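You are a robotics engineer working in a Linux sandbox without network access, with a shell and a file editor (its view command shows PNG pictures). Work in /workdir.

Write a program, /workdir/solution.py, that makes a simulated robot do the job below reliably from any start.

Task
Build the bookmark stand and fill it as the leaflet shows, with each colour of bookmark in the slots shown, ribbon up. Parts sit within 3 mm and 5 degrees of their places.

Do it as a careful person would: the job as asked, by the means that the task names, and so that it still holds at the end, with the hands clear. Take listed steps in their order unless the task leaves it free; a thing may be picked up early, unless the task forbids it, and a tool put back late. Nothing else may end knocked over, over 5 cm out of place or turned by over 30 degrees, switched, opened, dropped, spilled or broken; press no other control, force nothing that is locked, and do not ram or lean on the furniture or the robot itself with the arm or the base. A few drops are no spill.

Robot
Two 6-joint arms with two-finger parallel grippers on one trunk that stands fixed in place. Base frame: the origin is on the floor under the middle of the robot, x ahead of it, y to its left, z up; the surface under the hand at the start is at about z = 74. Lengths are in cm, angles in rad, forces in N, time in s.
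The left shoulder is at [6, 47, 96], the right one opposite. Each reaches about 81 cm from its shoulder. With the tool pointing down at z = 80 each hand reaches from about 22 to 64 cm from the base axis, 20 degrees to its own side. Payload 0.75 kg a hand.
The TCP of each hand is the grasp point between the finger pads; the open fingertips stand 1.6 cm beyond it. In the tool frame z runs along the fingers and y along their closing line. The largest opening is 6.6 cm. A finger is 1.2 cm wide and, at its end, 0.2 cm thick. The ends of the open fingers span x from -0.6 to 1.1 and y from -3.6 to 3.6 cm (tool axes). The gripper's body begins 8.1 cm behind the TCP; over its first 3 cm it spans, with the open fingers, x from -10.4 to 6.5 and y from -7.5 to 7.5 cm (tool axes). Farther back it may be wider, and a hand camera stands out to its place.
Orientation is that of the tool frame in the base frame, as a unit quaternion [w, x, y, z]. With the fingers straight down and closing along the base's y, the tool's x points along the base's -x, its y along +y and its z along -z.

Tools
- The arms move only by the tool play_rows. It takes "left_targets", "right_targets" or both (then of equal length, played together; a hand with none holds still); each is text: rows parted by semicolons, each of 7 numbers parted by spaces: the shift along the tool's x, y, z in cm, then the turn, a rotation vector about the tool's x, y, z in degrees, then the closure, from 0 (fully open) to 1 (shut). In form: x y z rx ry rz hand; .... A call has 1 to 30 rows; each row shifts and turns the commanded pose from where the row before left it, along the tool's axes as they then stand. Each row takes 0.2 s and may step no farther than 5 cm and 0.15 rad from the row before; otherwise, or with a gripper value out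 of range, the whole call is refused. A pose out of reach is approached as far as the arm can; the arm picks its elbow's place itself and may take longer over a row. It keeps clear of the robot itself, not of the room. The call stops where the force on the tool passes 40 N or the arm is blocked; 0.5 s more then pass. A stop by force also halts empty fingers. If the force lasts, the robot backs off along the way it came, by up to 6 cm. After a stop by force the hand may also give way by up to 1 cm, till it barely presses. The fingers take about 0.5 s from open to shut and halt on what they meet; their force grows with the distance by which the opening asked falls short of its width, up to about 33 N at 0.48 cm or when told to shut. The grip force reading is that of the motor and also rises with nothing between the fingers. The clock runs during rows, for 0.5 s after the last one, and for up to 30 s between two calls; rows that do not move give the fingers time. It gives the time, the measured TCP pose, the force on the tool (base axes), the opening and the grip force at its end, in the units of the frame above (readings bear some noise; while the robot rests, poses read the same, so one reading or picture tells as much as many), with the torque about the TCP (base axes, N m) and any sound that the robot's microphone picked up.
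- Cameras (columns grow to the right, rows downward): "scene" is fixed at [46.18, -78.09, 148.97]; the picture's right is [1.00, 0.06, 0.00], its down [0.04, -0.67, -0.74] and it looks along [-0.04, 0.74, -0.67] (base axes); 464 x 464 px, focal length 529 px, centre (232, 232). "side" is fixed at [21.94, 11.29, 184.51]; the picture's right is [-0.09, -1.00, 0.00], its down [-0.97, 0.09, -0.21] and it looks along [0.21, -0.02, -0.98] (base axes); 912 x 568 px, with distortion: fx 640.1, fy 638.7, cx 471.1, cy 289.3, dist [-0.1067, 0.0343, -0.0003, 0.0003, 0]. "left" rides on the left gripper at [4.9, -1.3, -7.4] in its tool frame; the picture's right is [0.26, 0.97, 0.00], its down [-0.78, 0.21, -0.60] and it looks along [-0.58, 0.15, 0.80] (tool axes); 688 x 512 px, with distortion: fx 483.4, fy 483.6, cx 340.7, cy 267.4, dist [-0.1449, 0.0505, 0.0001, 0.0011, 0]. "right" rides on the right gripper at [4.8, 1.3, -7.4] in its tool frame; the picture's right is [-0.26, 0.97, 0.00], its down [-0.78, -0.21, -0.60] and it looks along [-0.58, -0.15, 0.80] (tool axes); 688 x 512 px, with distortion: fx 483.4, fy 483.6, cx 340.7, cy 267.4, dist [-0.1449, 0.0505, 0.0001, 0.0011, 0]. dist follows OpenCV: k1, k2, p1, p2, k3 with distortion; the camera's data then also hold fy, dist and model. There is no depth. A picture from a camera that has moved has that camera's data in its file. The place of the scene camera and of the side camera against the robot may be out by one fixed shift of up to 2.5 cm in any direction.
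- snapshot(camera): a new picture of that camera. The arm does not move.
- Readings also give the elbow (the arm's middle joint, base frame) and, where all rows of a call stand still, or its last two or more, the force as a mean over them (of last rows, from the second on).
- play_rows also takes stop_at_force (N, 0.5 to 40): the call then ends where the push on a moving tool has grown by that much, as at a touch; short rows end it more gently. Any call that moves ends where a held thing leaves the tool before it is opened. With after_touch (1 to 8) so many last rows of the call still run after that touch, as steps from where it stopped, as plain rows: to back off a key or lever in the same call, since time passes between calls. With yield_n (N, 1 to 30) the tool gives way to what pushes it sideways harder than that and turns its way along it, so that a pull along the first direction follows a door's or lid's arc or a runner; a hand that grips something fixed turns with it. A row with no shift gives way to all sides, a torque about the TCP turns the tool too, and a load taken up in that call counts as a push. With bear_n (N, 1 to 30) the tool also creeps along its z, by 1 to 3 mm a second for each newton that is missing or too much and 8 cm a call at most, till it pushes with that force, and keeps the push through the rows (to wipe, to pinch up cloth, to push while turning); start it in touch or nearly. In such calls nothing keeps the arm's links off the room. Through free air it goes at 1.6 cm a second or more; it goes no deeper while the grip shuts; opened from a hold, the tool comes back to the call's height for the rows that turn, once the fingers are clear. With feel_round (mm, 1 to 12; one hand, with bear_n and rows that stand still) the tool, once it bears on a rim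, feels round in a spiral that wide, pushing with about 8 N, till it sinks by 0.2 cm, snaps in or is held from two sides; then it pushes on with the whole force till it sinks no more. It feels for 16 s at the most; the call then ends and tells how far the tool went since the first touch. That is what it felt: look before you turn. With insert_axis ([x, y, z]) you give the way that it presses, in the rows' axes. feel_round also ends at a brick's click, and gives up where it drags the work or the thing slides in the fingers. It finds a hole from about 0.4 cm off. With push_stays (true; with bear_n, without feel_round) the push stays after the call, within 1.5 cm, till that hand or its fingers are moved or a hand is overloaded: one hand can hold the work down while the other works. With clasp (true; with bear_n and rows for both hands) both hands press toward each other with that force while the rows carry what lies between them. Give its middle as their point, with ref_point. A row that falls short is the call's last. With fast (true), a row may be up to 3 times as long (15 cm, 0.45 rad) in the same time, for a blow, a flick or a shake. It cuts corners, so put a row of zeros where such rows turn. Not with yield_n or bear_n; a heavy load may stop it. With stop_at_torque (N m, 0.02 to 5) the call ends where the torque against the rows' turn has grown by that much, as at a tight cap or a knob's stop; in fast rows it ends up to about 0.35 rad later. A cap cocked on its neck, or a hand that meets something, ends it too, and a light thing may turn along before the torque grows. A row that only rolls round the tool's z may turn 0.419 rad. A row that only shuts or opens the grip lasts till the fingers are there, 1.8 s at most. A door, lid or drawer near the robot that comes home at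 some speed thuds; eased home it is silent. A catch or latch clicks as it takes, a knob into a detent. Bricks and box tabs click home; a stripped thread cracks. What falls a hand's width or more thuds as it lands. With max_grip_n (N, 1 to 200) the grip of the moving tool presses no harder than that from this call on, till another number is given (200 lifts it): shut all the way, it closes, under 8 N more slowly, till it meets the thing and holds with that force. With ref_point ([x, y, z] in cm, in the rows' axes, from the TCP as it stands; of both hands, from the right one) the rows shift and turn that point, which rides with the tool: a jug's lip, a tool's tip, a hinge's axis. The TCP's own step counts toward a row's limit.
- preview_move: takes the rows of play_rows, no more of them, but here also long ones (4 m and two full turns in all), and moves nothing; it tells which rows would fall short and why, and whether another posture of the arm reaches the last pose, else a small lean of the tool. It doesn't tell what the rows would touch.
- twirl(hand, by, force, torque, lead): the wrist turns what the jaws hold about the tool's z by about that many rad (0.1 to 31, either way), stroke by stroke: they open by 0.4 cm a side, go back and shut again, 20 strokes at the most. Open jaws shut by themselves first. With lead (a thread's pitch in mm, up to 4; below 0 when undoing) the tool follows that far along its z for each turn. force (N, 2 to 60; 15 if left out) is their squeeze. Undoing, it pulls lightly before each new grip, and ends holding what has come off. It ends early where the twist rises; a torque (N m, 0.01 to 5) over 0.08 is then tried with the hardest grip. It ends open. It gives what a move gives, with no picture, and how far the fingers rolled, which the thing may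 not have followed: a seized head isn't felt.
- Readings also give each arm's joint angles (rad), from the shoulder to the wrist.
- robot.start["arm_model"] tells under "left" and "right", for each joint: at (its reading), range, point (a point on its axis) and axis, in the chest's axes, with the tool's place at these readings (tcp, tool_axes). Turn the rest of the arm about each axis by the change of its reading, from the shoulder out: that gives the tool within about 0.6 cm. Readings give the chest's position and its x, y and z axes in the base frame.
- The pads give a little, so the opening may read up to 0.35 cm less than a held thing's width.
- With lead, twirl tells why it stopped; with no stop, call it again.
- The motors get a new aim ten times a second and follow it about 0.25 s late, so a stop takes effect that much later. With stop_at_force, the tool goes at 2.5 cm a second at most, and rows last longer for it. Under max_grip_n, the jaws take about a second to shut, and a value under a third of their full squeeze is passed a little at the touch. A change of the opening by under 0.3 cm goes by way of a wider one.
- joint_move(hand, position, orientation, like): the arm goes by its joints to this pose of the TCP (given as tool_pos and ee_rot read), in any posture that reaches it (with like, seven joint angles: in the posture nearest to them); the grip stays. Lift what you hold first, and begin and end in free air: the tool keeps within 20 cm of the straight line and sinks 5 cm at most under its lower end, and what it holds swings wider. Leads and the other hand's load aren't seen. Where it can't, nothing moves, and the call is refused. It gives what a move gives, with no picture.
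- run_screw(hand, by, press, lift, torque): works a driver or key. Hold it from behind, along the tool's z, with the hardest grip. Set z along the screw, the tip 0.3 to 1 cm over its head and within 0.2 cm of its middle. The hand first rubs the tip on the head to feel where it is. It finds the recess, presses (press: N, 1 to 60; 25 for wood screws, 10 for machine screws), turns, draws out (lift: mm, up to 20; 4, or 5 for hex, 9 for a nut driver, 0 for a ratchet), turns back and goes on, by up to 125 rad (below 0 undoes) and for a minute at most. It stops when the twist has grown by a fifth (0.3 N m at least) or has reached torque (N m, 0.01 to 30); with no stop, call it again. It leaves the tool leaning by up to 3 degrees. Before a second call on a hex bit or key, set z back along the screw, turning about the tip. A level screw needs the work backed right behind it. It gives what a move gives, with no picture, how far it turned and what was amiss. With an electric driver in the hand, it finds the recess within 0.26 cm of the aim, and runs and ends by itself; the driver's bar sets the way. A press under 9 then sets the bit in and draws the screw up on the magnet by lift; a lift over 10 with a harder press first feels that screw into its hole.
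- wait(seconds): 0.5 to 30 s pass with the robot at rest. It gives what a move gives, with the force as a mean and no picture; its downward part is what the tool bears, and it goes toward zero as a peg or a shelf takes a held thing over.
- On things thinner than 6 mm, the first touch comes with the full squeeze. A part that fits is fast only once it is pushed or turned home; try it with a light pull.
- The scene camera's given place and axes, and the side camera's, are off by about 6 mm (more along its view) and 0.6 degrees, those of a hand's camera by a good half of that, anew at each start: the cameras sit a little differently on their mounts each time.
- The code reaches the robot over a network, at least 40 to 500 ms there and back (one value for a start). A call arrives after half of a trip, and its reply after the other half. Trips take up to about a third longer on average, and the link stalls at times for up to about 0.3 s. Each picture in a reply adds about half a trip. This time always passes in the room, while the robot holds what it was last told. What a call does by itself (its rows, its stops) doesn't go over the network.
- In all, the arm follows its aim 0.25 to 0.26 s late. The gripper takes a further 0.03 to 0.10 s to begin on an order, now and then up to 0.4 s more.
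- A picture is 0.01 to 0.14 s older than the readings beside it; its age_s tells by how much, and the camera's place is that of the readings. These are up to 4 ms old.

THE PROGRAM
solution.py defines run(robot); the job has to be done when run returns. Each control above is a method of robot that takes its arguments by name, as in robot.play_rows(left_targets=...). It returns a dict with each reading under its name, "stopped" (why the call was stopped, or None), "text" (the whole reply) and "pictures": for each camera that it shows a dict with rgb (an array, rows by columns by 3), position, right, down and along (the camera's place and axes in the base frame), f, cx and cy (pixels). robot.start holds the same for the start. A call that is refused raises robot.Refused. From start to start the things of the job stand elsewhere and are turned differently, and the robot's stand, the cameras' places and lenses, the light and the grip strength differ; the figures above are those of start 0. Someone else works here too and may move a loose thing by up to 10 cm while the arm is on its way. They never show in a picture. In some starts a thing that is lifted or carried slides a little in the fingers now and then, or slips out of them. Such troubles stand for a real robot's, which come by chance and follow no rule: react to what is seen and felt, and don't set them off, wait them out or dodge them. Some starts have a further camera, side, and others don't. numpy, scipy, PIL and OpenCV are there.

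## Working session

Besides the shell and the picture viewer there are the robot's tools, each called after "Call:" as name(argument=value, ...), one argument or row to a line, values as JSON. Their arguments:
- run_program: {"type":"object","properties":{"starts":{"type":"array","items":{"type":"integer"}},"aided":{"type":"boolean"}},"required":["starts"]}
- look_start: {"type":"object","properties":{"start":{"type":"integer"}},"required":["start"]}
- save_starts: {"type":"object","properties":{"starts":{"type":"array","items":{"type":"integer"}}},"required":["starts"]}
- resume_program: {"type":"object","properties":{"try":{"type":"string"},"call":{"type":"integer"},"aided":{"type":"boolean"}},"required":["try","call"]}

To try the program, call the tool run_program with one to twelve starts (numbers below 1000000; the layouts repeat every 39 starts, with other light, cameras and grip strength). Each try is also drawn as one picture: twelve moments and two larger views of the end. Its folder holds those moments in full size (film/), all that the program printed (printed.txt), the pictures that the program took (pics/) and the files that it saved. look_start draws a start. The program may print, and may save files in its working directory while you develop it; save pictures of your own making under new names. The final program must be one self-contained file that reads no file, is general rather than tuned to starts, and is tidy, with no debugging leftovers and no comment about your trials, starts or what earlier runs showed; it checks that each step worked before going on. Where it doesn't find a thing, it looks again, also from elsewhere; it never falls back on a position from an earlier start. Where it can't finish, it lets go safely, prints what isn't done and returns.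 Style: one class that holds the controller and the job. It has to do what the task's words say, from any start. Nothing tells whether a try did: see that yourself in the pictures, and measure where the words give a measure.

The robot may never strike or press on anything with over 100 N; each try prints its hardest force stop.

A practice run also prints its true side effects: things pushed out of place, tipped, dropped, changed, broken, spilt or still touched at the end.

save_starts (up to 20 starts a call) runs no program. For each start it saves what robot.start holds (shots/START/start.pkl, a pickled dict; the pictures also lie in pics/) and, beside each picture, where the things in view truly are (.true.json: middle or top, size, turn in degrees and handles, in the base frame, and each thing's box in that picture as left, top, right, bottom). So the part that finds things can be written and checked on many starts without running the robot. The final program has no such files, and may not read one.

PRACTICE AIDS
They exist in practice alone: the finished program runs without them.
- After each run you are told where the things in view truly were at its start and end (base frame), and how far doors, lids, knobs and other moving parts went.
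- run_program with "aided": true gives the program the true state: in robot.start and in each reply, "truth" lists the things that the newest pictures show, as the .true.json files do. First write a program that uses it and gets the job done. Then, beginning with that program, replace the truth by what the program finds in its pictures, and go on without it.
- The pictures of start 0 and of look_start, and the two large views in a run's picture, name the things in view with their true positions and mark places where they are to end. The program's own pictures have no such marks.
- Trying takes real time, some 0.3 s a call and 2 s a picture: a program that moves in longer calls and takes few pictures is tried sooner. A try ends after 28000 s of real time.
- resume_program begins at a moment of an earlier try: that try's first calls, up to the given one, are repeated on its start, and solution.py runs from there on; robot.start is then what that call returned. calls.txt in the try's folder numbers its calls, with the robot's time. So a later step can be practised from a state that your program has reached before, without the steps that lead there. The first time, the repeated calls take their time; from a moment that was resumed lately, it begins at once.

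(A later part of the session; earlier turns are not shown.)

```bash
cd /workdir/dev; cat vis.py
```

```text
from parts import *
#---
# ---------------------------------------------------------------- pictures

# Each material is a stretch in (log red/green, log blue/green), from pale to deep, and a width.
MAT = np.array([-0.223, -0.154], np.float32)
COLOURS = {
    "mat": ((-0.27, -0.15), (-0.19, -0.15), 0.05),
    "white": ((-0.07, -0.13), (0.05, -0.09), 0.06),
    "grey": ((-0.1, -0.13), (0.05, -0.07), 0.12),
    "pine": ((-0.01, -0.25), (0.2, -0.48), 0.075),
    "ply": ((0.08, -0.3), (0.26, -0.6), 0.075),
    "orange": ((0.29, -0.35), (0.55, -0.7), 0.07),
    "rose": ((0.16, -0.06), (0.4, -0.03), 0.07),
    "sky": ((-0.06, 0.02), (-0.14, 0.16), 0.06),
    "green": ((-0.25, -0.15), (-0.52, -0.18), 0.06),
    "pink": ((0.17, -0.05), (0.62, 0.13), 0.08),
    "yellow": ((0.08, -0.7), (0.13, -1.5), 0.11),
    "blue": ((-0.18, 0.07), (-0.44, 0.32), 0.08),
}


def likeness(chroma, colour):
    """From 0 to 1, how well chroma values fit a colour, or any of several parted by spaces."""
    best = 0
    for name in colour.split():
        pale, deep, width = (np.float32(value) for value in COLOURS[name])
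        run, offset = deep - pale, chroma - pale
        offset = offset - np.clip(offset @ run / (run @ run), 0, 1)[..., None] * run
        best = np.maximum(best, np.exp(-0.5 * (offset[..., 0] ** 2 + offset[..., 1] ** 2) / width ** 2))
    return best


def camera_pose(picture):
    axes = np.array([picture["right"], picture["down"], picture["along"]]).T
    return frame(picture["position"], Rotation.from_matrix(axes).as_matrix())


def develop(picture, cast):
    """Shading, chroma and the robot's dark parts; the mat's known colour gives the colour cast."""
    rgb = picture["rgb"].astype(np.float32)
    soft = cv2.GaussianBlur(rgb, (0, 0), 1.2)
    logs = np.log(soft + 2)
    chroma = logs[..., ::2] - logs[..., 1:2]
    lit = (soft[::4, ::4, 1] > 75) & (soft[::4, ::4, 1] < 245)
    some, greens = chroma[::4, ::4][lit], soft[::4, ::4, 1][lit]
    middle, light = (MAT, 140.0) if cast is None else (MAT + cast.tint, cast.light)
    for radius in (0.13, 0.09, 0.05) if cast is None else (0.06, 0.04):
        near = norm(some - middle, axis=1) < radius
        if near.sum() > 1500:
            middle, light = np.median(some[near], 0), np.median(greens[near])
    chroma = chroma - (middle - MAT)
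    dark = (soft[..., 1] < 0.58 * light) & (norm(chroma - np.float32([-0.02, -0.1]), axis=2) < 0.15)
    dark = cv2.morphologyEx(dark.astype(np.uint8), cv2.MORPH_CLOSE, np.ones((5, 5)))
    _, labels, stats, _ = cv2.connectedComponentsWithStats(cv2.morphologyEx(dark, cv2.MORPH_OPEN, np.ones((9, 9))))
    covered = ((stats[:, 4] > 5000)[labels] & (labels > 0)).astype(np.uint8)
    return Record(shade=cv2.GaussianBlur(16 * np.sqrt(rgb), (0, 0), 0.8), chroma=np.ascontiguousarray(chroma),
                  covered=covered, cast=Record(tint=middle - MAT, light=light),
                  focal=np.array([picture["f"], picture.get("fy", picture["f"])]),
                  centre=np.array([picture["cx"], picture["cy"]]), size=np.array(rgb.shape[1::-1]),
                  distortion=picture.get("dist", np.zeros(5)))


def project(view, points):
    """Pixels of points given in the camera's axes; those well out of its view go far off the picture."""
    depth = np.maximum(points[..., 2], 1e-3)
    x, y = np.clip(points[..., 0] / depth, -2, 2), np.clip(points[..., 1] / depth, -2, 2)
    k1, k2, p1, p2 = view.distortion[:4]
    r2 = x * x + y * y
    gain = 1 + k1 * r2 + k2 * r2 * r2 + 2 * p1 * y + 2 * p2 * x
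    return np.stack([x * gain + p2 * r2, y * gain + p1 * r2], -1) * view.focal + view.centre


def in_picture(view, pixels, border=3):
    return ((pixels > border) & (pixels < view.size - 1 - border)).all(-1)


def pick(image, pixels):
    index = np.clip(np.rint(pixels).astype(int), 0, np.array(image.shape[1::-1]) - 1)
    return image[index[..., 1], index[..., 0]]


def hidden(points, scene):
    """Which points lie behind a solid of the scene, a list of shapes and poses in the camera's axes."""
    behind = np.zeros(len(points), bool)
    for body, pose in scene:
        if not len(body.low):
            continue
        eye, rays = inv(pose)[:3, 3], points @ pose[:3, :3] + 1e-9
        index = np.arange(len(points))
        for low, high in ((body.low.min(0)[None], body.high.max(0)[None]), (body.low + 0.02, body.high - 0.02)):
            a, b = (low - eye) / rays[index, None], (high - eye) / rays[index, None]
            enter, leave = np.minimum(a, b).max(2), np.maximum(a, b).min(2)
            index = index[((enter < leave) & (enter < 1) & (leave > 0)).any(1)]
        behind[index] = True
    return behind


def visible_edges(view, body, pose, scene):
    """The edge samples of a shape that the camera sees, with the normal in the picture pointing off its face."""
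    sight = inv(pose)[:3, 3] - body.points
    sight /= norm(sight, axis=1)[:, None]
    first, second = (sight * body.first).sum(1), (sight * body.second).sum(1)
    points = apply(pose, body.points)
    pixels = project(view, points)
    turned_up = ((np.where(body.convex, np.maximum(first, second), np.minimum(first, second)) > 0.02)
                 & (np.abs((sight * body.along).sum(1)) < 0.995))
    index = np.flatnonzero(turned_up & in_picture(view, pixels) & (pick(view.covered, pixels) == 0))
    share = len(index) / max(turned_up.sum(), 1)
    index = index[~hidden(points[index], scene)]
    points, pixels = points[index], pixels[index]
    slope = np.stack([project(view, points + 1e-3 * axis) - pixels for axis in np.eye(3)], 2) * 1e3
    along = np.einsum("nij,nj->ni", slope, body.along[index] @ pose[:3, :3].T)
    length = norm(along, axis=1)
    normal = along[:, ::-1] * (-1, 1) / length[:, None]
    gradient = np.einsum("nij,ni->nj", slope, normal)
    off_face = np.where((first > second)[index, None], body.second[index], body.first[index]) @ pose[:3, :3].T
    sign = np.where((gradient * off_face).sum(1) < 0, -1, 1)[:, None]
    return Record(points=points, pixels=pixels, normal=normal * sign, gradient=gradient * sign,
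                  outline=np.minimum(first, second)[index] < 0.02, share=share,
                  weight=body.weight[index] * np.minimum(1, length / 15))


def edge_profiles(view, edges, colour, reach):
    """Across each edge sample: the contrast, how much it looks like an edge, and how the colours fit."""
    steps = np.arange(-reach - 3, reach + 4)[None, :, None]
    line = edges.pixels[:, None] + steps * edges.normal[:, None]
    along = (edges.normal[:, ::-1] * (-1, 1))[:, None]

    def read(image, shift=0):
        return cv2.remap(image, (line + shift * along).astype(np.float32), None, cv2.INTER_LINEAR,
                         borderMode=cv2.BORDER_REPLICATE)

    before, after = read(view.shade, -1.5), read(view.shade, 1.5)
    mean = (before + read(view.shade) + after) / 3
    contrast = norm(mean[:, 4:-2] - mean[:, 2:-4], axis=2) / 2
    clean = np.maximum(contrast - 0.4 * norm(before - after, axis=2)[:, 3:-3], 0)
    strength = 0.7 * clean ** 2 / (clean ** 2 + 4) + 0.3 * clean / (clean + 12)
    strength[(pick(view.covered, line) > 0)[:, 3:-3] | ~in_picture(view, line)[:, 3:-3]] = 0.15
    like = likeness(read(view.chroma), colour)
    inner, outer = np.maximum(like[:, :-6], like[:, 1:-5]), like[:, 6:]
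    return contrast, strength, strength * (0.3 + 0.7 * inner) * (1 - 0.4 * outer * edges.outline[:, None]), inner


def scatter_search(appeal, weight, slopes, doubt, offset, rng):
    """The twist within the doubt that puts most edge samples on edges, by ever narrower random draws."""
    reach = appeal.shape[1] // 2
    some = rng.permutation(len(appeal))[:350]
    appeal, slopes = appeal[some].astype(np.float32), slopes[some]
    weight = weight[some] * min(weight.sum(), 80) / weight[some].sum()
    rows, firmness = np.arange(len(some)) * appeal.shape[1], inv(doubt)
    best, cloud = -offset[None], 1.5 * doubt
    for blur in reach / 9 * 0.7 ** np.arange(7):
        draws = best[rng.integers(len(best), size=1000)] + rng.normal(size=(1000, 6)) @ np.linalg.cholesky(cloud).T
        draws[:len(best)] = best
        columns = np.clip(draws @ slopes.T + reach + 0.5, 0, 2 * reach).astype(np.int32)
        score = cv2.GaussianBlur(appeal, (0, 1), max(blur, 0.6)).ravel()[rows + columns] @ weight
        score -= 0.25 * (((draws + offset) @ firmness) * (draws + offset)).sum(1)
        best = draws[np.argsort(-score)[:30]]
        cloud = 0.6 * np.cov(best.T) + 0.04 * cloud
    return best[0]


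def fit_edges(view, members, pose, doubt, scene, rng):
    """Fits a rigid group of shapes, expected at a pose in the camera's axes, to the picture's edges."""
    offset, fit = np.zeros(6), None
    for stage in range(5):
        placed = [(body, pose @ twist(offset) @ local) for body, local in members]
        groups = [(body, visible_edges(view, body, where, scene + placed)) for body, where in placed]
        groups = [(body, edges) for body, edges in groups if len(edges.points)]
        if sum(edges.weight.sum() for _, edges in groups) < 6:
            return None
        points, gradient, weight = (np.concatenate([getattr(edges, key) for _, edges in groups])
                                    for key in ("points", "gradient", "weight"))
        slopes = np.hstack([gradient, np.cross(points, gradient)]) @ adjoint(pose @ twist(offset))
        blur = np.percentile(np.sqrt(((slopes @ doubt) * slopes).sum(1)), 90)
        wide = stage == 0 and blur > 1.2 or stage == 1 and blur > 8
        reach = int(np.clip(3.5 * blur, 6, 14 if stage else 100)) if wide else 3
        contrast, strength, appeal, inner = (np.concatenate(part) for part in zip(
            *(edge_profiles(view, edges, body.colour, reach) for body, edges in groups)))
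        if wide:
            narrowed = doubt if stage == 0 else inv(inv(doubt) + slopes.T @ slopes / (6 * len(slopes)))
            step = scatter_search(appeal, weight, slopes, narrowed, 0 * offset, rng)
            offset = untwist(twist(offset) @ twist(step))
            continue
        peaks = (contrast[:, 1:-1] >= contrast[:, 2:]) & (contrast[:, 1:-1] > contrast[:, :-2])
        rows = np.arange(len(peaks))
        at = 1 + np.argmax(peaks * appeal[:, 1:-1] * np.exp(-np.arange(1 - reach, reach) ** 2 / 8), 1)
        found = peaks[rows, at - 1]
        low, top, high = (contrast[rows, at + k] for k in (-1, 0, 1))
        miss = np.where(found, at - reach + 0.5 * (low - high) / np.minimum(low - 2 * top + high, -1e-6), 0)
        step = np.zeros(6)
        for width in (1.5, 1.0, 0.8, 0.8):
            trust = weight * found * appeal[rows, at] / (1 + ((miss - slopes @ step) / width) ** 2) ** 2
            information = (slopes.T * trust) @ slopes
            step = np.linalg.solve(information + inv(doubt), (slopes.T * trust) @ miss - inv(doubt) @ offset)
        offset = untwist(twist(offset) @ twist(step))
        on_edge = found & (strength[rows, at] > 0.3) & (np.abs(miss - slopes @ step) < 1.1)
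        settled = fit is not None or np.abs(slopes @ step).max() < 0.7
        across = weight[:, None] * slopes[:, :3] ** 2 / (slopes[:, :3] ** 2).sum(1)[:, None]
        fit = Record(pose=pose @ twist(offset), information=information, amount=weight.sum(),
                     weakest=((on_edge @ across + 1.5) / (across.sum(0) + 3)).min(),
                     edges=np.average(on_edge, weights=weight), colour=np.average(inner[:, reach], weights=weight),
                     share=sum(edges.share for _, edges in groups) / len(members),
                     surprise=np.sqrt(offset @ inv(doubt) @ offset))
        if settled:
            break
    return fit


def surface_points(body, count, rng):
    """Random points on the faces of a shape's boxes, the underside left out."""
    size = body.high - body.low
    area = (size.prod(1)[:, None] / size * (2, 2, 1)).ravel()
    box, axis = np.divmod(rng.choice(len(area), count, p=area / area.sum()), 3)
    where = rng.uniform(0.04, 0.96, (count, 3))
    where[np.arange(count), axis] = np.where(axis == 2, 1, rng.integers(2, size=count))
    return body.low[box] + where * size[box]


def paint(mask, view, corners):
    """Marks the outline of a convex solid, given in the camera's axes."""
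    if (corners[:, 2] > 1).all():
        cv2.fillConvexPoly(mask, cv2.convexHull(project(view, corners).astype(np.int32)), 1)


def search_colours(view, camera, taken, members, rest, rng, count=3):
    """The likeliest places on the table of a group of shapes that rests in a given attitude, by colour alone."""
    patches = [(body.colour, apply(rest @ local, surface_points(body, 16 if index else 90, rng)))
               for index, (body, local) in enumerate(members)]
    corners = apply(rest, members[0][0].points)
    low, high = corners.min(0), corners.max(0)
    ring = rng.uniform(-1, 1, (40, 2))
    ring[np.arange(40), np.arange(40) % 2] = np.where(np.arange(40) % 4 < 2, 1, -1)
    ring = np.c_[(low + high)[:2] / 2 + ring * ((high - low)[:2] / 2 + 2), np.full(40, low[2] + 0.5)]
    chroma, free = view.chroma[::2, ::2], (view.covered | taken)[::2, ::2] == 0
    like = {colour: likeness(chroma, colour) for colour in {"mat"} | {colour for colour, _ in patches}}
    strange = 1 - np.max([like[colour] for colour, _ in patches], 0)
    layers = [((like[colour] * (1 - like["mat"]) - 0.7 * like["mat"] - 0.25 * strange) * free, points)
              for colour, points in patches]
    layers.append((-like[patches[0][0]] * free, ring))

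    def look_up(image, points):
        pixels = project(view, apply(inv(camera), points))
        return pick(image, pixels / 2) * in_picture(view, pixels)

    def score(spots):
        rotations, shifts = turn("z", spots[:, 2:]).transpose(0, 2, 1), (spots * (1, 1, 0))[:, None]
        own, *riders, around = (look_up(image, points @ rotations + shifts).mean(1) for image, points in layers)
        riders = np.mean(riders or [own], 0)
        return 0.15 * (own + riders) + 0.7 * np.minimum(own, riders) + around

    spots = rng.uniform((18, -60, -180), (68, 65, 180), (40000, 3))
    anchors = rng.choice(patches[0][1], len(spots))
    anchors = np.einsum("nij,nj->ni", turn("z", spots[:, 2:]), anchors) + spots * (1, 1, 0)
    lure = 1e-6 + np.maximum(look_up(layers[0][0], anchors), 0).astype(float)
    spots = spots[rng.choice(len(spots), 2000, p=lure / lure.sum())] + rng.normal(size=(2000, 3)) * (1, 1, 10)
    marks = score(spots)
    found = []
    for _ in range(count):
        best = spots[np.argmax(marks)]
        for step in (3, 2, 1.2, 0.6, 0.3):
            draws = np.vstack([best, best + step * rng.normal(size=(120, 3)) * (1, 1, 3)])
            scores = score(draws)
            best = draws[np.argmax(scores)]
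        found.append((scores.max(), flat(best[0], best[1], 0, best[2]) @ rest))
        for spot in (best, spots[np.argmax(marks)]):
            marks[(norm(spots[:, :2] - spot[:2], axis=1) < 3) & (np.abs(wrap(spots[:, 2] - spot[2])) < 25)] = -np.inf
    return sorted(found, key=lambda item: -item[0])
```

```bash
cd /workdir/dev; cat core.py
```

```text
from vis import *
from arm import *
#---
# ---------------------------------------------------------------- the robot and its job

HANDS = ("left", "right")
OTHER = {"left": "right", "right": "left"}
HOME = {"left": frame((27, 42, 108), facing(-10)), "right": frame((27, -42, 108), facing(10))}
RAILS = ("rail 1", "rail 2")
BOOKMARKS = tuple(f"bookmark {number}" for number in range(1, 9))
WORKPLACE = flat(29, 4, TABLE, -90)
NUDGE = spread(0.12, 0.12, 0.001, 0.002, 0.002, 0.5)
FLATNESS = spread(0.01, 0.01, 0.02, 0.05, 0.05, 0.05)
SLOP = spread(0.08, 0.08, 0.08, 0.2, 0.2, 0.2)
ROUGH = spread(0.1, 0.1, 0.1, 0.4, 0.4, 0.4)
JITTER = spread(0.012, 0.012, 0.012, 0.08, 0.08, 0.08)


class Trouble(Exception):
    """A step did not work."""


class BookmarkStand:
    """Controls both arms, keeps one joint estimate of arms, cameras and parts, and does the job."""

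    def __init__(self, robot):
        self.robot = robot
        self.reading = robot.start
        self.rng = np.random.default_rng(0)
        self.nodes, self.doubt = {}, np.zeros((0, 0))
        self.links = {hand: arm_links(robot.start, hand) for hand in HANDS}
        self.arms, self.placed = {}, {}
        for hand in HANDS:
            links, tool = self.links[hand], self.read_tool(hand)
            picture = robot.start["pictures"].get(hand) or robot.snapshot(camera=hand)["pictures"][hand]
            self.arms[hand] = Record(links=links, angles=inverse(links, tool), offsets=np.zeros(6), command=tool,
                                     opening=WIDEST, learnt=np.zeros((2, 6)), way=np.zeros(6), in_step=False,
                                     mount=inv(tool) @ camera_pose(picture), view=develop(picture, None))
            self.add(hand + " shoulder", None, frame(links.shoulder), spread(0.4, 0.4, 0.3, 0.15, 0.15, 0.1))
            self.add(hand + " joints", hand + " shoulder", np.eye(4), np.diag(np.radians([1.2, 0.6, 0.8, 3, 2, 1]) ** 2))
            self.add(hand + " flange", hand + " joints", np.eye(4), spread(0.15, 0.1, 0.15, 0.3, 0.3, 0.3))
            self.add(hand, hand + " flange", np.eye(4), SLOP)
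            self.add(hand + " camera", hand, self.arms[hand].mount, spread(0.3, 0.3, 0.5, 0.3, 0.3, 0.4))
            self.pose_joints(hand)
            self.absorb(self.sensitivity(hand), np.diag([4.0, 4, 4, 0, 0, 0]), JITTER)
        self.lay_out_kit()

    def note(self, *items):  #DEV
        pass  #DEV

    # ------------------------------------------------------------ the estimate

    def add(self, name, parent, pose, doubt, body=None):
        """Enters a frame with its pose on its parent, or starts its estimate anew."""
        if name not in self.nodes:
            self.nodes[name] = Record(block=slice(len(self.doubt), len(self.doubt) + 6), gain=np.eye(6), shape=None)
            self.doubt = np.pad(self.doubt, (0, 6))
        node = self.nodes[name]
        node.parent, node.pose, node.shape, node.lost = parent, pose, body or node.shape, False
        self.doubt[node.block] = self.doubt[:, node.block] = 0
        self.doubt[node.block, node.block] = doubt

    def where(self, name):
        if name is None:
            return np.eye(4)
        return self.where(self.nodes[name].parent) @ self.nodes[name].pose

    def relative(self, name, origin):
        return inv(self.where(origin)) @ self.where(name)

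    def sensitivity(self, name, origin=None):
        """How errors of the whole estimate move a frame against another, in its own axes."""
        if name is None:
            return np.zeros((6, len(self.doubt)))
        node = self.nodes[name]
        rows = adjoint(inv(node.pose)) @ self.sensitivity(node.parent)
        rows[:, node.block] += node.gain
        return rows if origin is None else rows - adjoint(self.relative(origin, name)) @ self.sensitivity(origin)

    def doubt_of(self, name, origin=None):
        rows = self.sensitivity(name, origin)
        return rows @ self.doubt @ rows.T

    def loosen(self, name, doubt):
        block = self.nodes[name].block
        self.doubt[block, block] += doubt

    def attach(self, name, parent, doubt):
        """Lets a thing ride on another frame from where it is now."""
        node = self.nodes[name]
        change = np.eye(len(self.doubt))
        change[node.block] = self.sensitivity(name, parent)
        node.pose, node.parent = self.relative(name, parent), parent
        self.doubt = change @ self.doubt @ change.T
        self.loosen(name, doubt)

    def pose_joints(self, hand):
        arm, node = self.arms[hand], self.nodes[hand + " joints"]
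        tool, node.gain, _ = forward(arm.links, arm.angles + arm.offsets)
        node.pose = frame(-arm.links.shoulder) @ tool

    def set_angles(self, hand, tool):
        """Takes in a read pose; the part of the arm's error that depends on posture fades with the way gone."""
        arm, node = self.arms[hand], self.nodes[hand]
        kept = np.exp(-separation(forward(arm.links, arm.angles)[0], tool) / 40)
        arm.angles = inverse(arm.links, tool)
        node.pose = twist(kept * untwist(node.pose))
        self.doubt[node.block] *= kept
        self.doubt[:, node.block] *= kept
        self.loosen(hand, (1 - kept ** 2) * SLOP)
        self.pose_joints(hand)

    def absorb(self, rows, information, noise):
        cross = self.doubt @ rows.T
        self.doubt -= cross @ information @ inv(np.eye(6) + (rows @ cross + noise) @ information) @ cross.T
        self.doubt = (self.doubt + self.doubt.T) / 2

    def correct(self, name, origin, pose, information, noise):
        """Kalman update from the fitted pose of one frame on another."""
        rows, prior = self.sensitivity(name, origin), self.doubt_of(name, origin)
        expected = self.relative(name, origin)
        goal = expected @ twist(prior @ inv(prior + noise) @ untwist(inv(expected) @ pose))
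        for _ in range(2):
            miss = untwist(inv(self.relative(name, origin)) @ goal)
            change = self.doubt @ rows.T @ np.linalg.solve(prior + 0.01 * noise, miss)
            for key, node in self.nodes.items():
                if key.endswith("joints"):
                    self.arms[key.split()[0]].offsets += change[node.block]
                    self.pose_joints(key.split()[0])
                else:
                    node.pose = node.pose @ twist(change[node.block])
        self.absorb(self.sensitivity(name, origin), information, noise)

    def known(self, name):
        return name is None or not self.nodes[name].lost and self.known(self.nodes[name].parent)

    def things(self):
        return [name for name, node in self.nodes.items() if node.shape and self.known(name)]

    def family(self, name):
        """A thing and all that rides on it."""
        return [name] + [member for child, node in self.nodes.items() if node.parent == name and not node.lost
                         for member in self.family(child)]

    def held(self, hand):
        return next((name for name in self.things() if self.nodes[name].parent == hand), None)

    # ------------------------------------------------------------ seeing

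    def snap(self, hand):
        """A new picture from a hand, with both grippers masked out."""
        arm = self.arms[hand]
        picture = self.robot.snapshot(camera=hand)["pictures"][hand]
        self.set_angles(hand, camera_pose(picture) @ inv(arm.mount))
        view = arm.view = develop(picture, arm.view.cast)
        view.camera, view.fits = hand + " camera", {}
        for owner in HANDS:
            for side in (-1, 1):
                corners = finger_corners(self.reading[owner + "_opening"], side)
                corners = [*corners, *(1.7 * corners[4:] - 0.7 * corners[:4])]
                paint(view.covered, view, apply(self.relative(owner, view.camera), corners))
        view.covered = cv2.dilate(view.covered, np.ones((9, 9)))
        return view

    def scene(self, view, without=()):
        return [(self.nodes[name].shape, self.relative(name, view.camera))
                for name in self.things() if name not in without]

    def try_fit(self, view, name, slack=JITTER, together=False):
        names = self.family(name) if together else [name]
        members = [(self.nodes[member].shape, self.relative(member, name)) for member in names]
        fit = fit_edges(view, members, self.relative(name, view.camera), self.doubt_of(name, view.camera) + slack,
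                        self.scene(view, names), self.rng)
        if fit:
            least = 0.36 if self.nodes[name].shape.colour == "white" else 0.48
            fit.good = fit.edges > least and fit.colour > 0.3 and fit.surprise < 6
        return fit

    def update(self, view, names=None):
        """Fits the things in a picture one by one, the best known and best seen first."""
        scene, seen = self.scene(view), {}
        for name in names or self.things():
            pose = self.relative(name, view.camera)
            edges = visible_edges(view, self.nodes[name].shape, pose, scene)
            if edges.weight.sum() > 6:
                slopes = np.hstack([edges.gradient, np.cross(edges.points, edges.gradient)]) @ adjoint(pose)
                seen[name] = (edges.weight.sum(), slopes.T @ slopes / len(slopes))

        def blur(name):
            return np.sqrt((self.doubt_of(name, view.camera) * seen[name][1]).sum())

        def promise(name):
            return sum(seen[member][0] for member in self.family(name) if member in seen) / (3 + blur(name))

        while seen:
            name = max(seen, key=promise)
            if blur(name) > 4 and len(self.family(name)) > 1:
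                fit = self.try_fit(view, name, ROUGH, together=True)
                if fit and fit.good and fit.amount > 2 * blur(name):
                    self.correct(name, view.camera, fit.pose, fit.information, ROUGH)
            fit = self.try_fit(view, name) if seen[name][0] > min(1.5 * blur(name), 30) else None
            if fit:
                view.fits[name] = fit
                if fit.good:
                    self.correct(name, view.camera, fit.pose, fit.information, JITTER)
            del seen[name]
        return view

    def calibrate_camera(self, hand, view):
        """Finds where the camera sits on its hand from the outline of the open fingers."""
        bare = Record(**{**vars(view), "covered": 0 * view.covered})
        fits = [fit_edges(bare, [(fingers_shape(), np.eye(4))], self.relative(hand, view.camera),
                          self.doubt_of(hand, view.camera) + JITTER, [], self.rng) for _ in range(4)]
        fit = max(filter(None, fits), key=lambda fit: fit.edges, default=None)
        if fit is None or fit.edges < 0.8:
            return False
        self.correct(hand, view.camera, fit.pose, fit.information / 4, JITTER)
        return True

    # ------------------------------------------------------------ moving

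    def read_tool(self, hand):
        waist, shoulder, _, elbow, roll, pitch, spin = self.reading[hand + "_joint angles"]
        sign = self.links[hand].mirror
        return forward(self.links[hand], (sign * waist, shoulder, elbow - np.pi / 2, sign * roll, pitch, sign * spin))[0]

    def as_read(self, hand, poses):
        """The joint angles that will be read when the tool truly is at these poses."""
        arm = self.arms[hand]
        ideal = frame(arm.links.shoulder) @ inv(self.where(hand + " shoulder")) @ poses
        return inverse(arm.links, ideal @ self.relative(hand + " joints", hand)) - arm.offsets

    def play(self, hand, commands, **options):
        """Sends commanded poses as rows; tells whether they all ran."""
        arm = self.arms[hand]
        rows = []
        for command in commands:
            step = untwist(inv(arm.command) @ command)
            count = int(max(norm(step[:3]) / 4.8, norm(step[3:]) / 0.145)) + 1
            for index in range(count):
                shift = twist(-step * index / count)[:3, :3] @ step[:3] / count
                rows.append([*shift, *np.degrees(step[3:] / count), 1 - arm.opening / WIDEST])
            arm.command = command
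        for first in range(0, len(rows), 30):
            text = "; ".join(" ".join(f"{value:.4f}" for value in row) for row in rows[first:first + 30])
            self.reading = self.robot.play_rows(**{hand + "_targets": text}, **options)
            self.set_angles(hand, self.read_tool(hand))
            if self.reading["stopped"] or "out of reach" in self.reading["text"]:
                arm.command, arm.in_step = self.read_tool(hand), False
                return False
        return True

    def renew_command(self, hand):
        """Rows only give steps, so after a call that fell short the aim is set outright. Needs free air."""
        arm = self.arms[hand]
        aim = forward(arm.links, arm.angles + joint_play(arm.links, arm.angles)[0])[0]
        try:
            self.reading = self.robot.joint_move(
                hand=hand, position=aim[:3, 3].tolist(), like=list(self.reading[hand + "_joint angles"]),
                orientation=np.roll(Rotation.from_matrix(aim[:3, :3]).as_quat(), 1).tolist())
        except self.robot.Refused:
            return
        self.set_angles(hand, self.read_tool(hand))
        arm.command, arm.in_step, arm.learnt = aim, not self.reading["stopped"], np.zeros((2, 6))

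    def follow(self, hand, poses, learn=True, hold=1, **options):
        """Runs through true tool poses, each joint's aim leading it by its sag and friction."""
        arm = self.arms[hand]
        turning = start = arm.angles
        spare = inverse(arm.links, arm.command) - start - joint_play(arm.links, start)[0]
        way, commands = np.zeros(6), []
        for angles in self.as_read(hand, np.array(poses)):
            moved = np.abs(angles - turning) > 6e-4
            way, turning = np.where(moved, np.sign(angles - turning), way), np.where(moved, angles, turning)
            sag, friction = joint_play(arm.links, angles)
            lead = np.where(way == 0, spare, way * friction + np.where(way > 0, *arm.learnt))
            commands.append(forward(arm.links, turning + sag + lead)[0])
        done = self.play(hand, commands + commands[-1:] * hold, **options)
        arm.way = np.where(way == 0, arm.way, way) * done
        if done and learn:
            short = np.clip(turning - arm.angles, -0.015, 0.015) * np.abs(way)
            arm.learnt = np.clip(arm.learnt + short * (0.4 + 0.15 * np.array([way, -way])), -0.04, 0.04)
        return done

    def move(self, hand, *goals, speed=3.0, **options):
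        """Moves along straight legs at so many cm a row."""
        poses = [self.where(hand)]
        for goal in goals:
            poses += list(between(poses[-1], goal, eased(separation(poses[-1], goal), speed)))
        return self.follow(hand, poses[1:], **options)

    def miss(self, hand, goal, points):
        """How far from their places some points that ride on the tool are, if the tool is to be at a goal."""
        return norm((apply(self.where(hand), points) - apply(goal, points)) * (1, 1, 0.5), axis=-1).max()

    def settle(self, hand, goal, points, tolerance=0.1):
        """Edges each joint the rest of the way; one that has to turn back first crosses its dead band."""
        arm = self.arms[hand]
        wanted = self.as_read(hand, goal)
        for _ in range(5):
            if self.miss(hand, goal, points) < tolerance:
                return True
            short, jacobian = wanted - arm.angles, forward(arm.links, wanted)[1]
            lever = norm(jacobian[:3].T[:, None] + np.cross(jacobian[3:].T[:, None], points), axis=2).max(1)
            way = np.sign(short) * (np.abs(short) * lever > 0.5 * tolerance)
            lead = np.abs(way) * (0.8 * short + 0.7 * (way - arm.way) * joint_play(arm.links, wanted)[1])
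            arm.way = np.where(way == 0, arm.way, way)
            if not self.play(hand, [forward(arm.links, inverse(arm.links, arm.command) + lead)[0]] * 2):
                break
        return self.miss(hand, goal, points) < tolerance

    def grip(self, hand, opening, **options):
        self.arms[hand].opening = opening
        self.play(hand, [self.arms[hand].command] * 2, **options)
        return self.reading[hand + "_opening"]
```

```bash
cd /workdir/dev; cat plan.py find.py
```

```text
#---

    # ------------------------------------------------------------ planning

    def room(self):
        """Boxes that no arm may enter: the table, the robot's own stand, and what stands behind and beside the rack."""
        rack = self.where("rack") if self.known("rack") else flat(49, 35, TABLE, -90)
        leaflet = rack @ frame((0, 14, 0), turn("x", -30))
        return [(np.eye(4), np.array([(-99, -99, 0), (-99, -99, 0)]), np.array([(199, 99, TABLE), (17.5, 99, 85)])),
                (rack, np.array([(-99, -99, 0), (20, 16, 0)]), np.array([(-37, 99, 199), (199, 99, 10)])),
                (leaflet, np.array([(-23, 0, 0)]), np.array([(23, 9, 32)]))]

    def distances(self, points, ignore=(), room=True):
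        """How far points are from the room and from the things that no hand holds, up to 12 cm."""
        ignore = [*ignore, *map(self.held, HANDS)]
        solids = [(self.where(name), self.nodes[name].shape.low, self.nodes[name].shape.high)
                  for name in self.things() if name not in ignore]
        nearest = np.full(points.shape[:-1], 12.0)
        for pose, low, high in solids + (self.room() if room else []):
            local = apply(inv(pose), points)
            near = box_distance(local, low.min(0)[None], high.max(0)[None]) < nearest
            nearest[near] = np.minimum(nearest[near], box_distance(local[near], low, high))
        return nearest

    def load_balls(self, hand):
        name, balls = self.held(hand), hand_balls(hand, self.reading[hand + "_opening"])
        if name is None:
            return balls
        probes = apply(self.relative(name, hand), self.nodes[name].shape.probes)
        return np.vstack([balls, np.c_[probes, np.full(len(probes), 0.3)]])

    def clearance(self, hand, poses, balls=None, ignore=(), other=True):
        """For each tool pose, how far the arm and its load stay from everything else."""
        centres, radii = arm_balls(self.arms[hand].links, poses, self.load_balls(hand) if balls is None else balls)
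        free = (self.distances(centres, ignore) - radii).min(1)
        return np.minimum(free, self.arm_gap(OTHER[hand], centres, radii) - 1) if other else free

    def arm_gap(self, hand, centres, radii, poses=None):
        """How far sets of balls stay from an arm, as it stands or in any of some poses."""
        poses = self.where(hand)[None] if poses is None else poses
        others, sizes = arm_balls(self.arms[hand].links, poses, self.load_balls(hand))
        gaps = cdist(centres.reshape(-1, 3), others.reshape(-1, 3)) - np.tile(sizes, len(poses))
        return (gaps.min(1).reshape(centres.shape[:2]) - radii).min(1)

    def reach(self, hand, poses):
        """How far the joints stay from their limits at these true tool poses."""
        angles = self.as_read(hand, poses)
        return np.minimum(angles - JOINT_LOW, JOINT_HIGH - angles).min(-1)

    def route(self, hand, goal):
        """A way for the joints to a tool pose, bowed as far as needed to keep clear; and how clear it is."""
        links, here = self.arms[hand].links, self.where(hand)
        first, last = inverse(links, here), inverse(links, goal)
        parts = np.linspace(0, 1, 41)[:, None]
        blend = np.hstack([(1 - parts) ** 3, 3 * parts * (1 - parts) ** 2, 3 * parts ** 2 * (1 - parts), parts ** 3])
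        ends = np.minimum(self.clearance(hand, np.array([here, goal])), 3) - 0.2
        best = (-np.inf, None)
        for attempt in range(60):
            shifts = np.tile((0.0, 0, (0, 4, 8, 14, 22, 32)[attempt % 6]), (2, 1)) + self.rng.normal(size=(2, 3)) * 2 * (attempt // 6)
            bows = inverse(links, np.array([frame(shifts[0]) @ here, frame(shifts[1]) @ goal]))
            bows[:, 5] = (first[5], last[5]) + wrap(bows[:, 5] - (first[5], last[5]), 2 * np.pi)
            poses = tool_poses(links, blend @ np.vstack([first, np.clip(bows, JOINT_LOW, JOINT_HIGH), last]))
            needed = np.minimum(3, (ends + 0.15 * cdist(poses[:, :3, 3], poses[[0, -1], :3, 3])).min(1))
            best = max(best, ((self.clearance(hand, poses) - needed).min(), poses), key=lambda item: item[0])
            if best[0] >= 0:
                break
        return best

    def travel(self, hand, goal, speed=4.5):
        """Takes a hand to a pose through free air; the other arm makes way if it must."""
        spare, poses = self.route(hand, goal)
        if spare < 0 and not self.held(OTHER[hand]):
            other_spare, other_poses = self.route(OTHER[hand], HOME[OTHER[hand]])
            if other_spare > -1:
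                self.glide(OTHER[hand], other_poses, speed)
                spare, poses = self.route(hand, goal)
        if spare < -1.5:
            raise Trouble(f"the {hand} arm finds no free way")
        self.glide(hand, poses, speed)
        if not self.arms[hand].in_step and self.clearance(hand, goal[None])[0] > 3:
            self.renew_command(hand)

    def glide(self, hand, poses, speed):
        links = self.arms[hand].links
        gone = np.cumsum([0] + [separation(a, b) + 1e-6 for a, b in zip(poses, poses[1:])])
        angles = [np.interp(gone[-1] * eased(gone[-1], speed), gone, joint) for joint in inverse(links, poses).T]
        if not self.follow(hand, tool_poses(links, np.transpose(angles))):
            raise Trouble(f"the {hand} arm was stopped on its way: {self.reading['stopped']}")

    def viewpoint(self, hand, target, distance, heading=None, pitch=55, avoid=None):
        """A free tool pose whose camera has a clear sight of a point, about along a heading and a pitch."""
        count, arm = 600, self.arms[hand]
        outward = np.degrees(np.arctan2(*(target - arm.links.shoulder)[1::-1]))
        wishes = np.array([outward if heading is None else heading, pitch, 0, distance, 0, 0])
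        offsets = self.rng.normal(size=(count, 6)) * self.rng.uniform(0.2, 1.5, (count, 1))
        choices = wishes + offsets * (30, 14, 10, 0.2 * distance, 0.06, 0.06)
        axes = turn("ZYX", choices[:, :3])
        sight = np.c_[choices[:, 4], choices[:, 5] - 0.16, np.ones(count)]
        aside = Rotation.from_rotvec(np.cross(sight / norm(sight, axis=1)[:, None], (0, 0, 1))).as_matrix()
        eyes = target - axes[:, :, 0] * np.maximum(choices[:, 3:4], 14)
        poses = frames(eyes, axes[:, :, [1, 2, 0]] @ aside) @ self.relative(hand, hand + " camera")
        cost = (offsets ** 2).sum(1) + 20 * np.maximum(0.25 - self.reach(hand, poses), 0)
        chosen = np.flatnonzero(self.reach(hand, poses) > 0.05)
        poses, eyes, cost = poses[chosen], eyes[chosen], cost[chosen]
        if len(chosen):
            free = np.minimum(self.clearance(hand, poses, other=False),
                              self.arm_gap(OTHER[hand], *arm_balls(arm.links, poses, self.load_balls(hand)), avoid) - 2)
            rays = eyes[:, None] + np.linspace(0, 0.8, 9)[:, None] * (target - eyes)[:, None]
            cost += 0.7 * np.maximum(4 - self.arm_gap(OTHER[hand], rays, np.zeros(9), avoid), 0) + 1000 * (free < 3.2)
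        if not len(chosen) or cost.min() > 1000:
            return None
        return poses[np.argmin(cost)]
#---

    # ------------------------------------------------------------ finding things

    def lay_out_kit(self):
        """Enters the things of the kit; the rack, the holder and the loose parts are yet to be found."""
        self.add("rack", None, np.eye(4), ROUGH, rack_shape())
        for name, x in (("side 1", -7.2), ("side 2", 7.2)):
            self.add(name, "rack", flat(x, 9.4, 3.8), spread(0.1, 0.06, 0.06, 1, 0.5, 0.4), side_shape())
        for name, y, height, colour in (("sign", 0.8, 4.0, "rose"), ("back board", 5.0, 5.6, "sky")):
            self.add(name, "rack", flat(0, y, 0.8), spread(0.2, 0.06, 0.03, 1.5, 0.1, 0.3),
                     shape(*notched(0.2, height, 1.0), colour))
        self.add("holder", None, np.eye(4), ROUGH, holder_shape())
        for index, name in enumerate(BOOKMARKS):
            self.add(name, "holder", flat((index % 4 - 1.5) * 5.8, 9 * (index // 4) - 4.5, 1.0),
                     spread(0.08, 0.06, 0.03, 1.5, 0.4, 0.8), bookmark_shape("green pink yellow blue"))
        self.add("base", None, np.eye(4), ROUGH, base_shape())
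        for name in RAILS:
            self.add(name, None, np.eye(4), ROUGH, rail_shape())
        for name in ("rack", "holder", "base", *RAILS):
            self.nodes[name].lost = True

    def missing(self):
        return [name for name, node in self.nodes.items() if node.lost]

    def suppose(self, name, pose, view):
        """Puts a thing where a search by colour saw it."""
        lying = spread(30, 30, 0.4, 3, 1.5, 90) if name in RAILS else spread(30, 30, 0.02, 0.05, 0.05, 90)
        self.add(name, None, pose, lying)
        self.absorb(self.sensitivity(name, view.camera), inv(spread(1, 0.8, 1e4, 1e4, 1e4, 3)), JITTER)

    def discover(self, view, name):
        """Searches a picture for a thing and what rides on it."""
        taken = np.zeros_like(view.covered)
        for other in self.things():
            body = self.nodes[other].shape
            if body.colour != "white":
                paint(taken, view, apply(self.relative(other, view.camera), body.points))
        members = [(self.nodes[member].shape, self.relative(member, name)) for member in self.family(name)]
        rest, found = flat(0, 0, TABLE + 0.4 * (name in RAILS)), []
        for score, pose in search_colours(view, self.where(view.camera), taken, members, rest, self.rng):
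            if score > 0.08:
                self.suppose(name, pose, view)
                fit = self.try_fit(view, name, ROUGH, together=True)
                self.note("cand", name, score, pose, fit)
                if fit and fit.good and fit.share > 0.45 and fit.edges * fit.colour > (0.35 if members[1:] else 0.55):
                    found.append((fit.edges * fit.colour * fit.share, pose, fit))
        self.nodes[name].lost = True
        if found:
            _, pose, fit = max(found, key=lambda item: item[0])
            self.suppose(name, pose, view)
            self.correct(name, view.camera, fit.pose, fit.information, ROUGH)
            self.update(view, self.family(name))

    def refit(self, view, name, slack):
        """Looks for a thing farther round its place; tells whether it is there."""
        for scale in (1, 9):
            fit = self.try_fit(view, name, scale * slack + ROUGH, together=True)
            if fit and fit.good and fit.weakest > 0.3:
                self.note("refit", name, inv(self.relative(name, view.camera)) @ fit.pose, fit.edges, fit.weakest)
                self.loosen(name, scale * slack)
                self.correct(name, view.camera, fit.pose, fit.information, ROUGH)
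                self.update(view, self.family(name))
                return True
        return False

    def read_colours(self, view):
        """Names the colour of each bookmark whose face is well in view."""
        face = np.array([(x, 0, z) for x in np.linspace(-1.7, 1.7, 5) for z in np.linspace(4, 13, 10)])
        for name in BOOKMARKS:
            body, pose = self.nodes[name].shape, self.relative(name, view.camera)
            turned = pose[:3, 1] @ pose[:3, 3] / norm(pose[:3, 3])
            if " " in body.colour and name in view.fits and view.fits[name].good and abs(turned) > 0.25:
                points = apply(pose, face - (0, 0.16 * np.sign(turned), 0))
                pixels = project(view, points[~hidden(points, self.scene(view))])
                chroma = pick(view.chroma, pixels[in_picture(view, pixels) & (pick(view.covered, pixels) == 0)])
                if len(chroma) >= 15:
                    votes = sorted((likeness(chroma, colour).mean(), colour) for colour in body.colour.split())
                    self.note("colour", name, *votes[-1], *votes[-2])
                    if votes[-1][0] > 0.2 + 2 * votes[-2][0]:
                        body.colour = votes[-1][1]

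    def look(self, hand):
        """Takes a picture, corrects the estimate with it and searches it for what has moved or is missing."""
        view = self.update(self.snap(hand))
        for name in self.things():
            fits = [view.fits[member] for member in self.family(name) if member in view.fits]
            failed = sum(fit.amount for fit in fits if not fit.good)
            if self.nodes[name].parent is None and failed > 70 + 3 * sum(fit.amount for fit in fits if fit.good):
                self.nodes[name].lost = not self.refit(view, name, spread(0.5, 0.5, 0.01, 0.02, 0.02, 2))
        for name in self.missing():
            self.discover(view, name)
        self.read_colours(view)
        return view

    def look_at(self, hand, target, distance, heading=None, pitch=55, avoid=None):
        pose = self.viewpoint(hand, np.array(target, float), distance, heading, pitch, avoid)
        if pose is None:
            return None
        self.travel(hand, pose)
        return self.look(hand)
```

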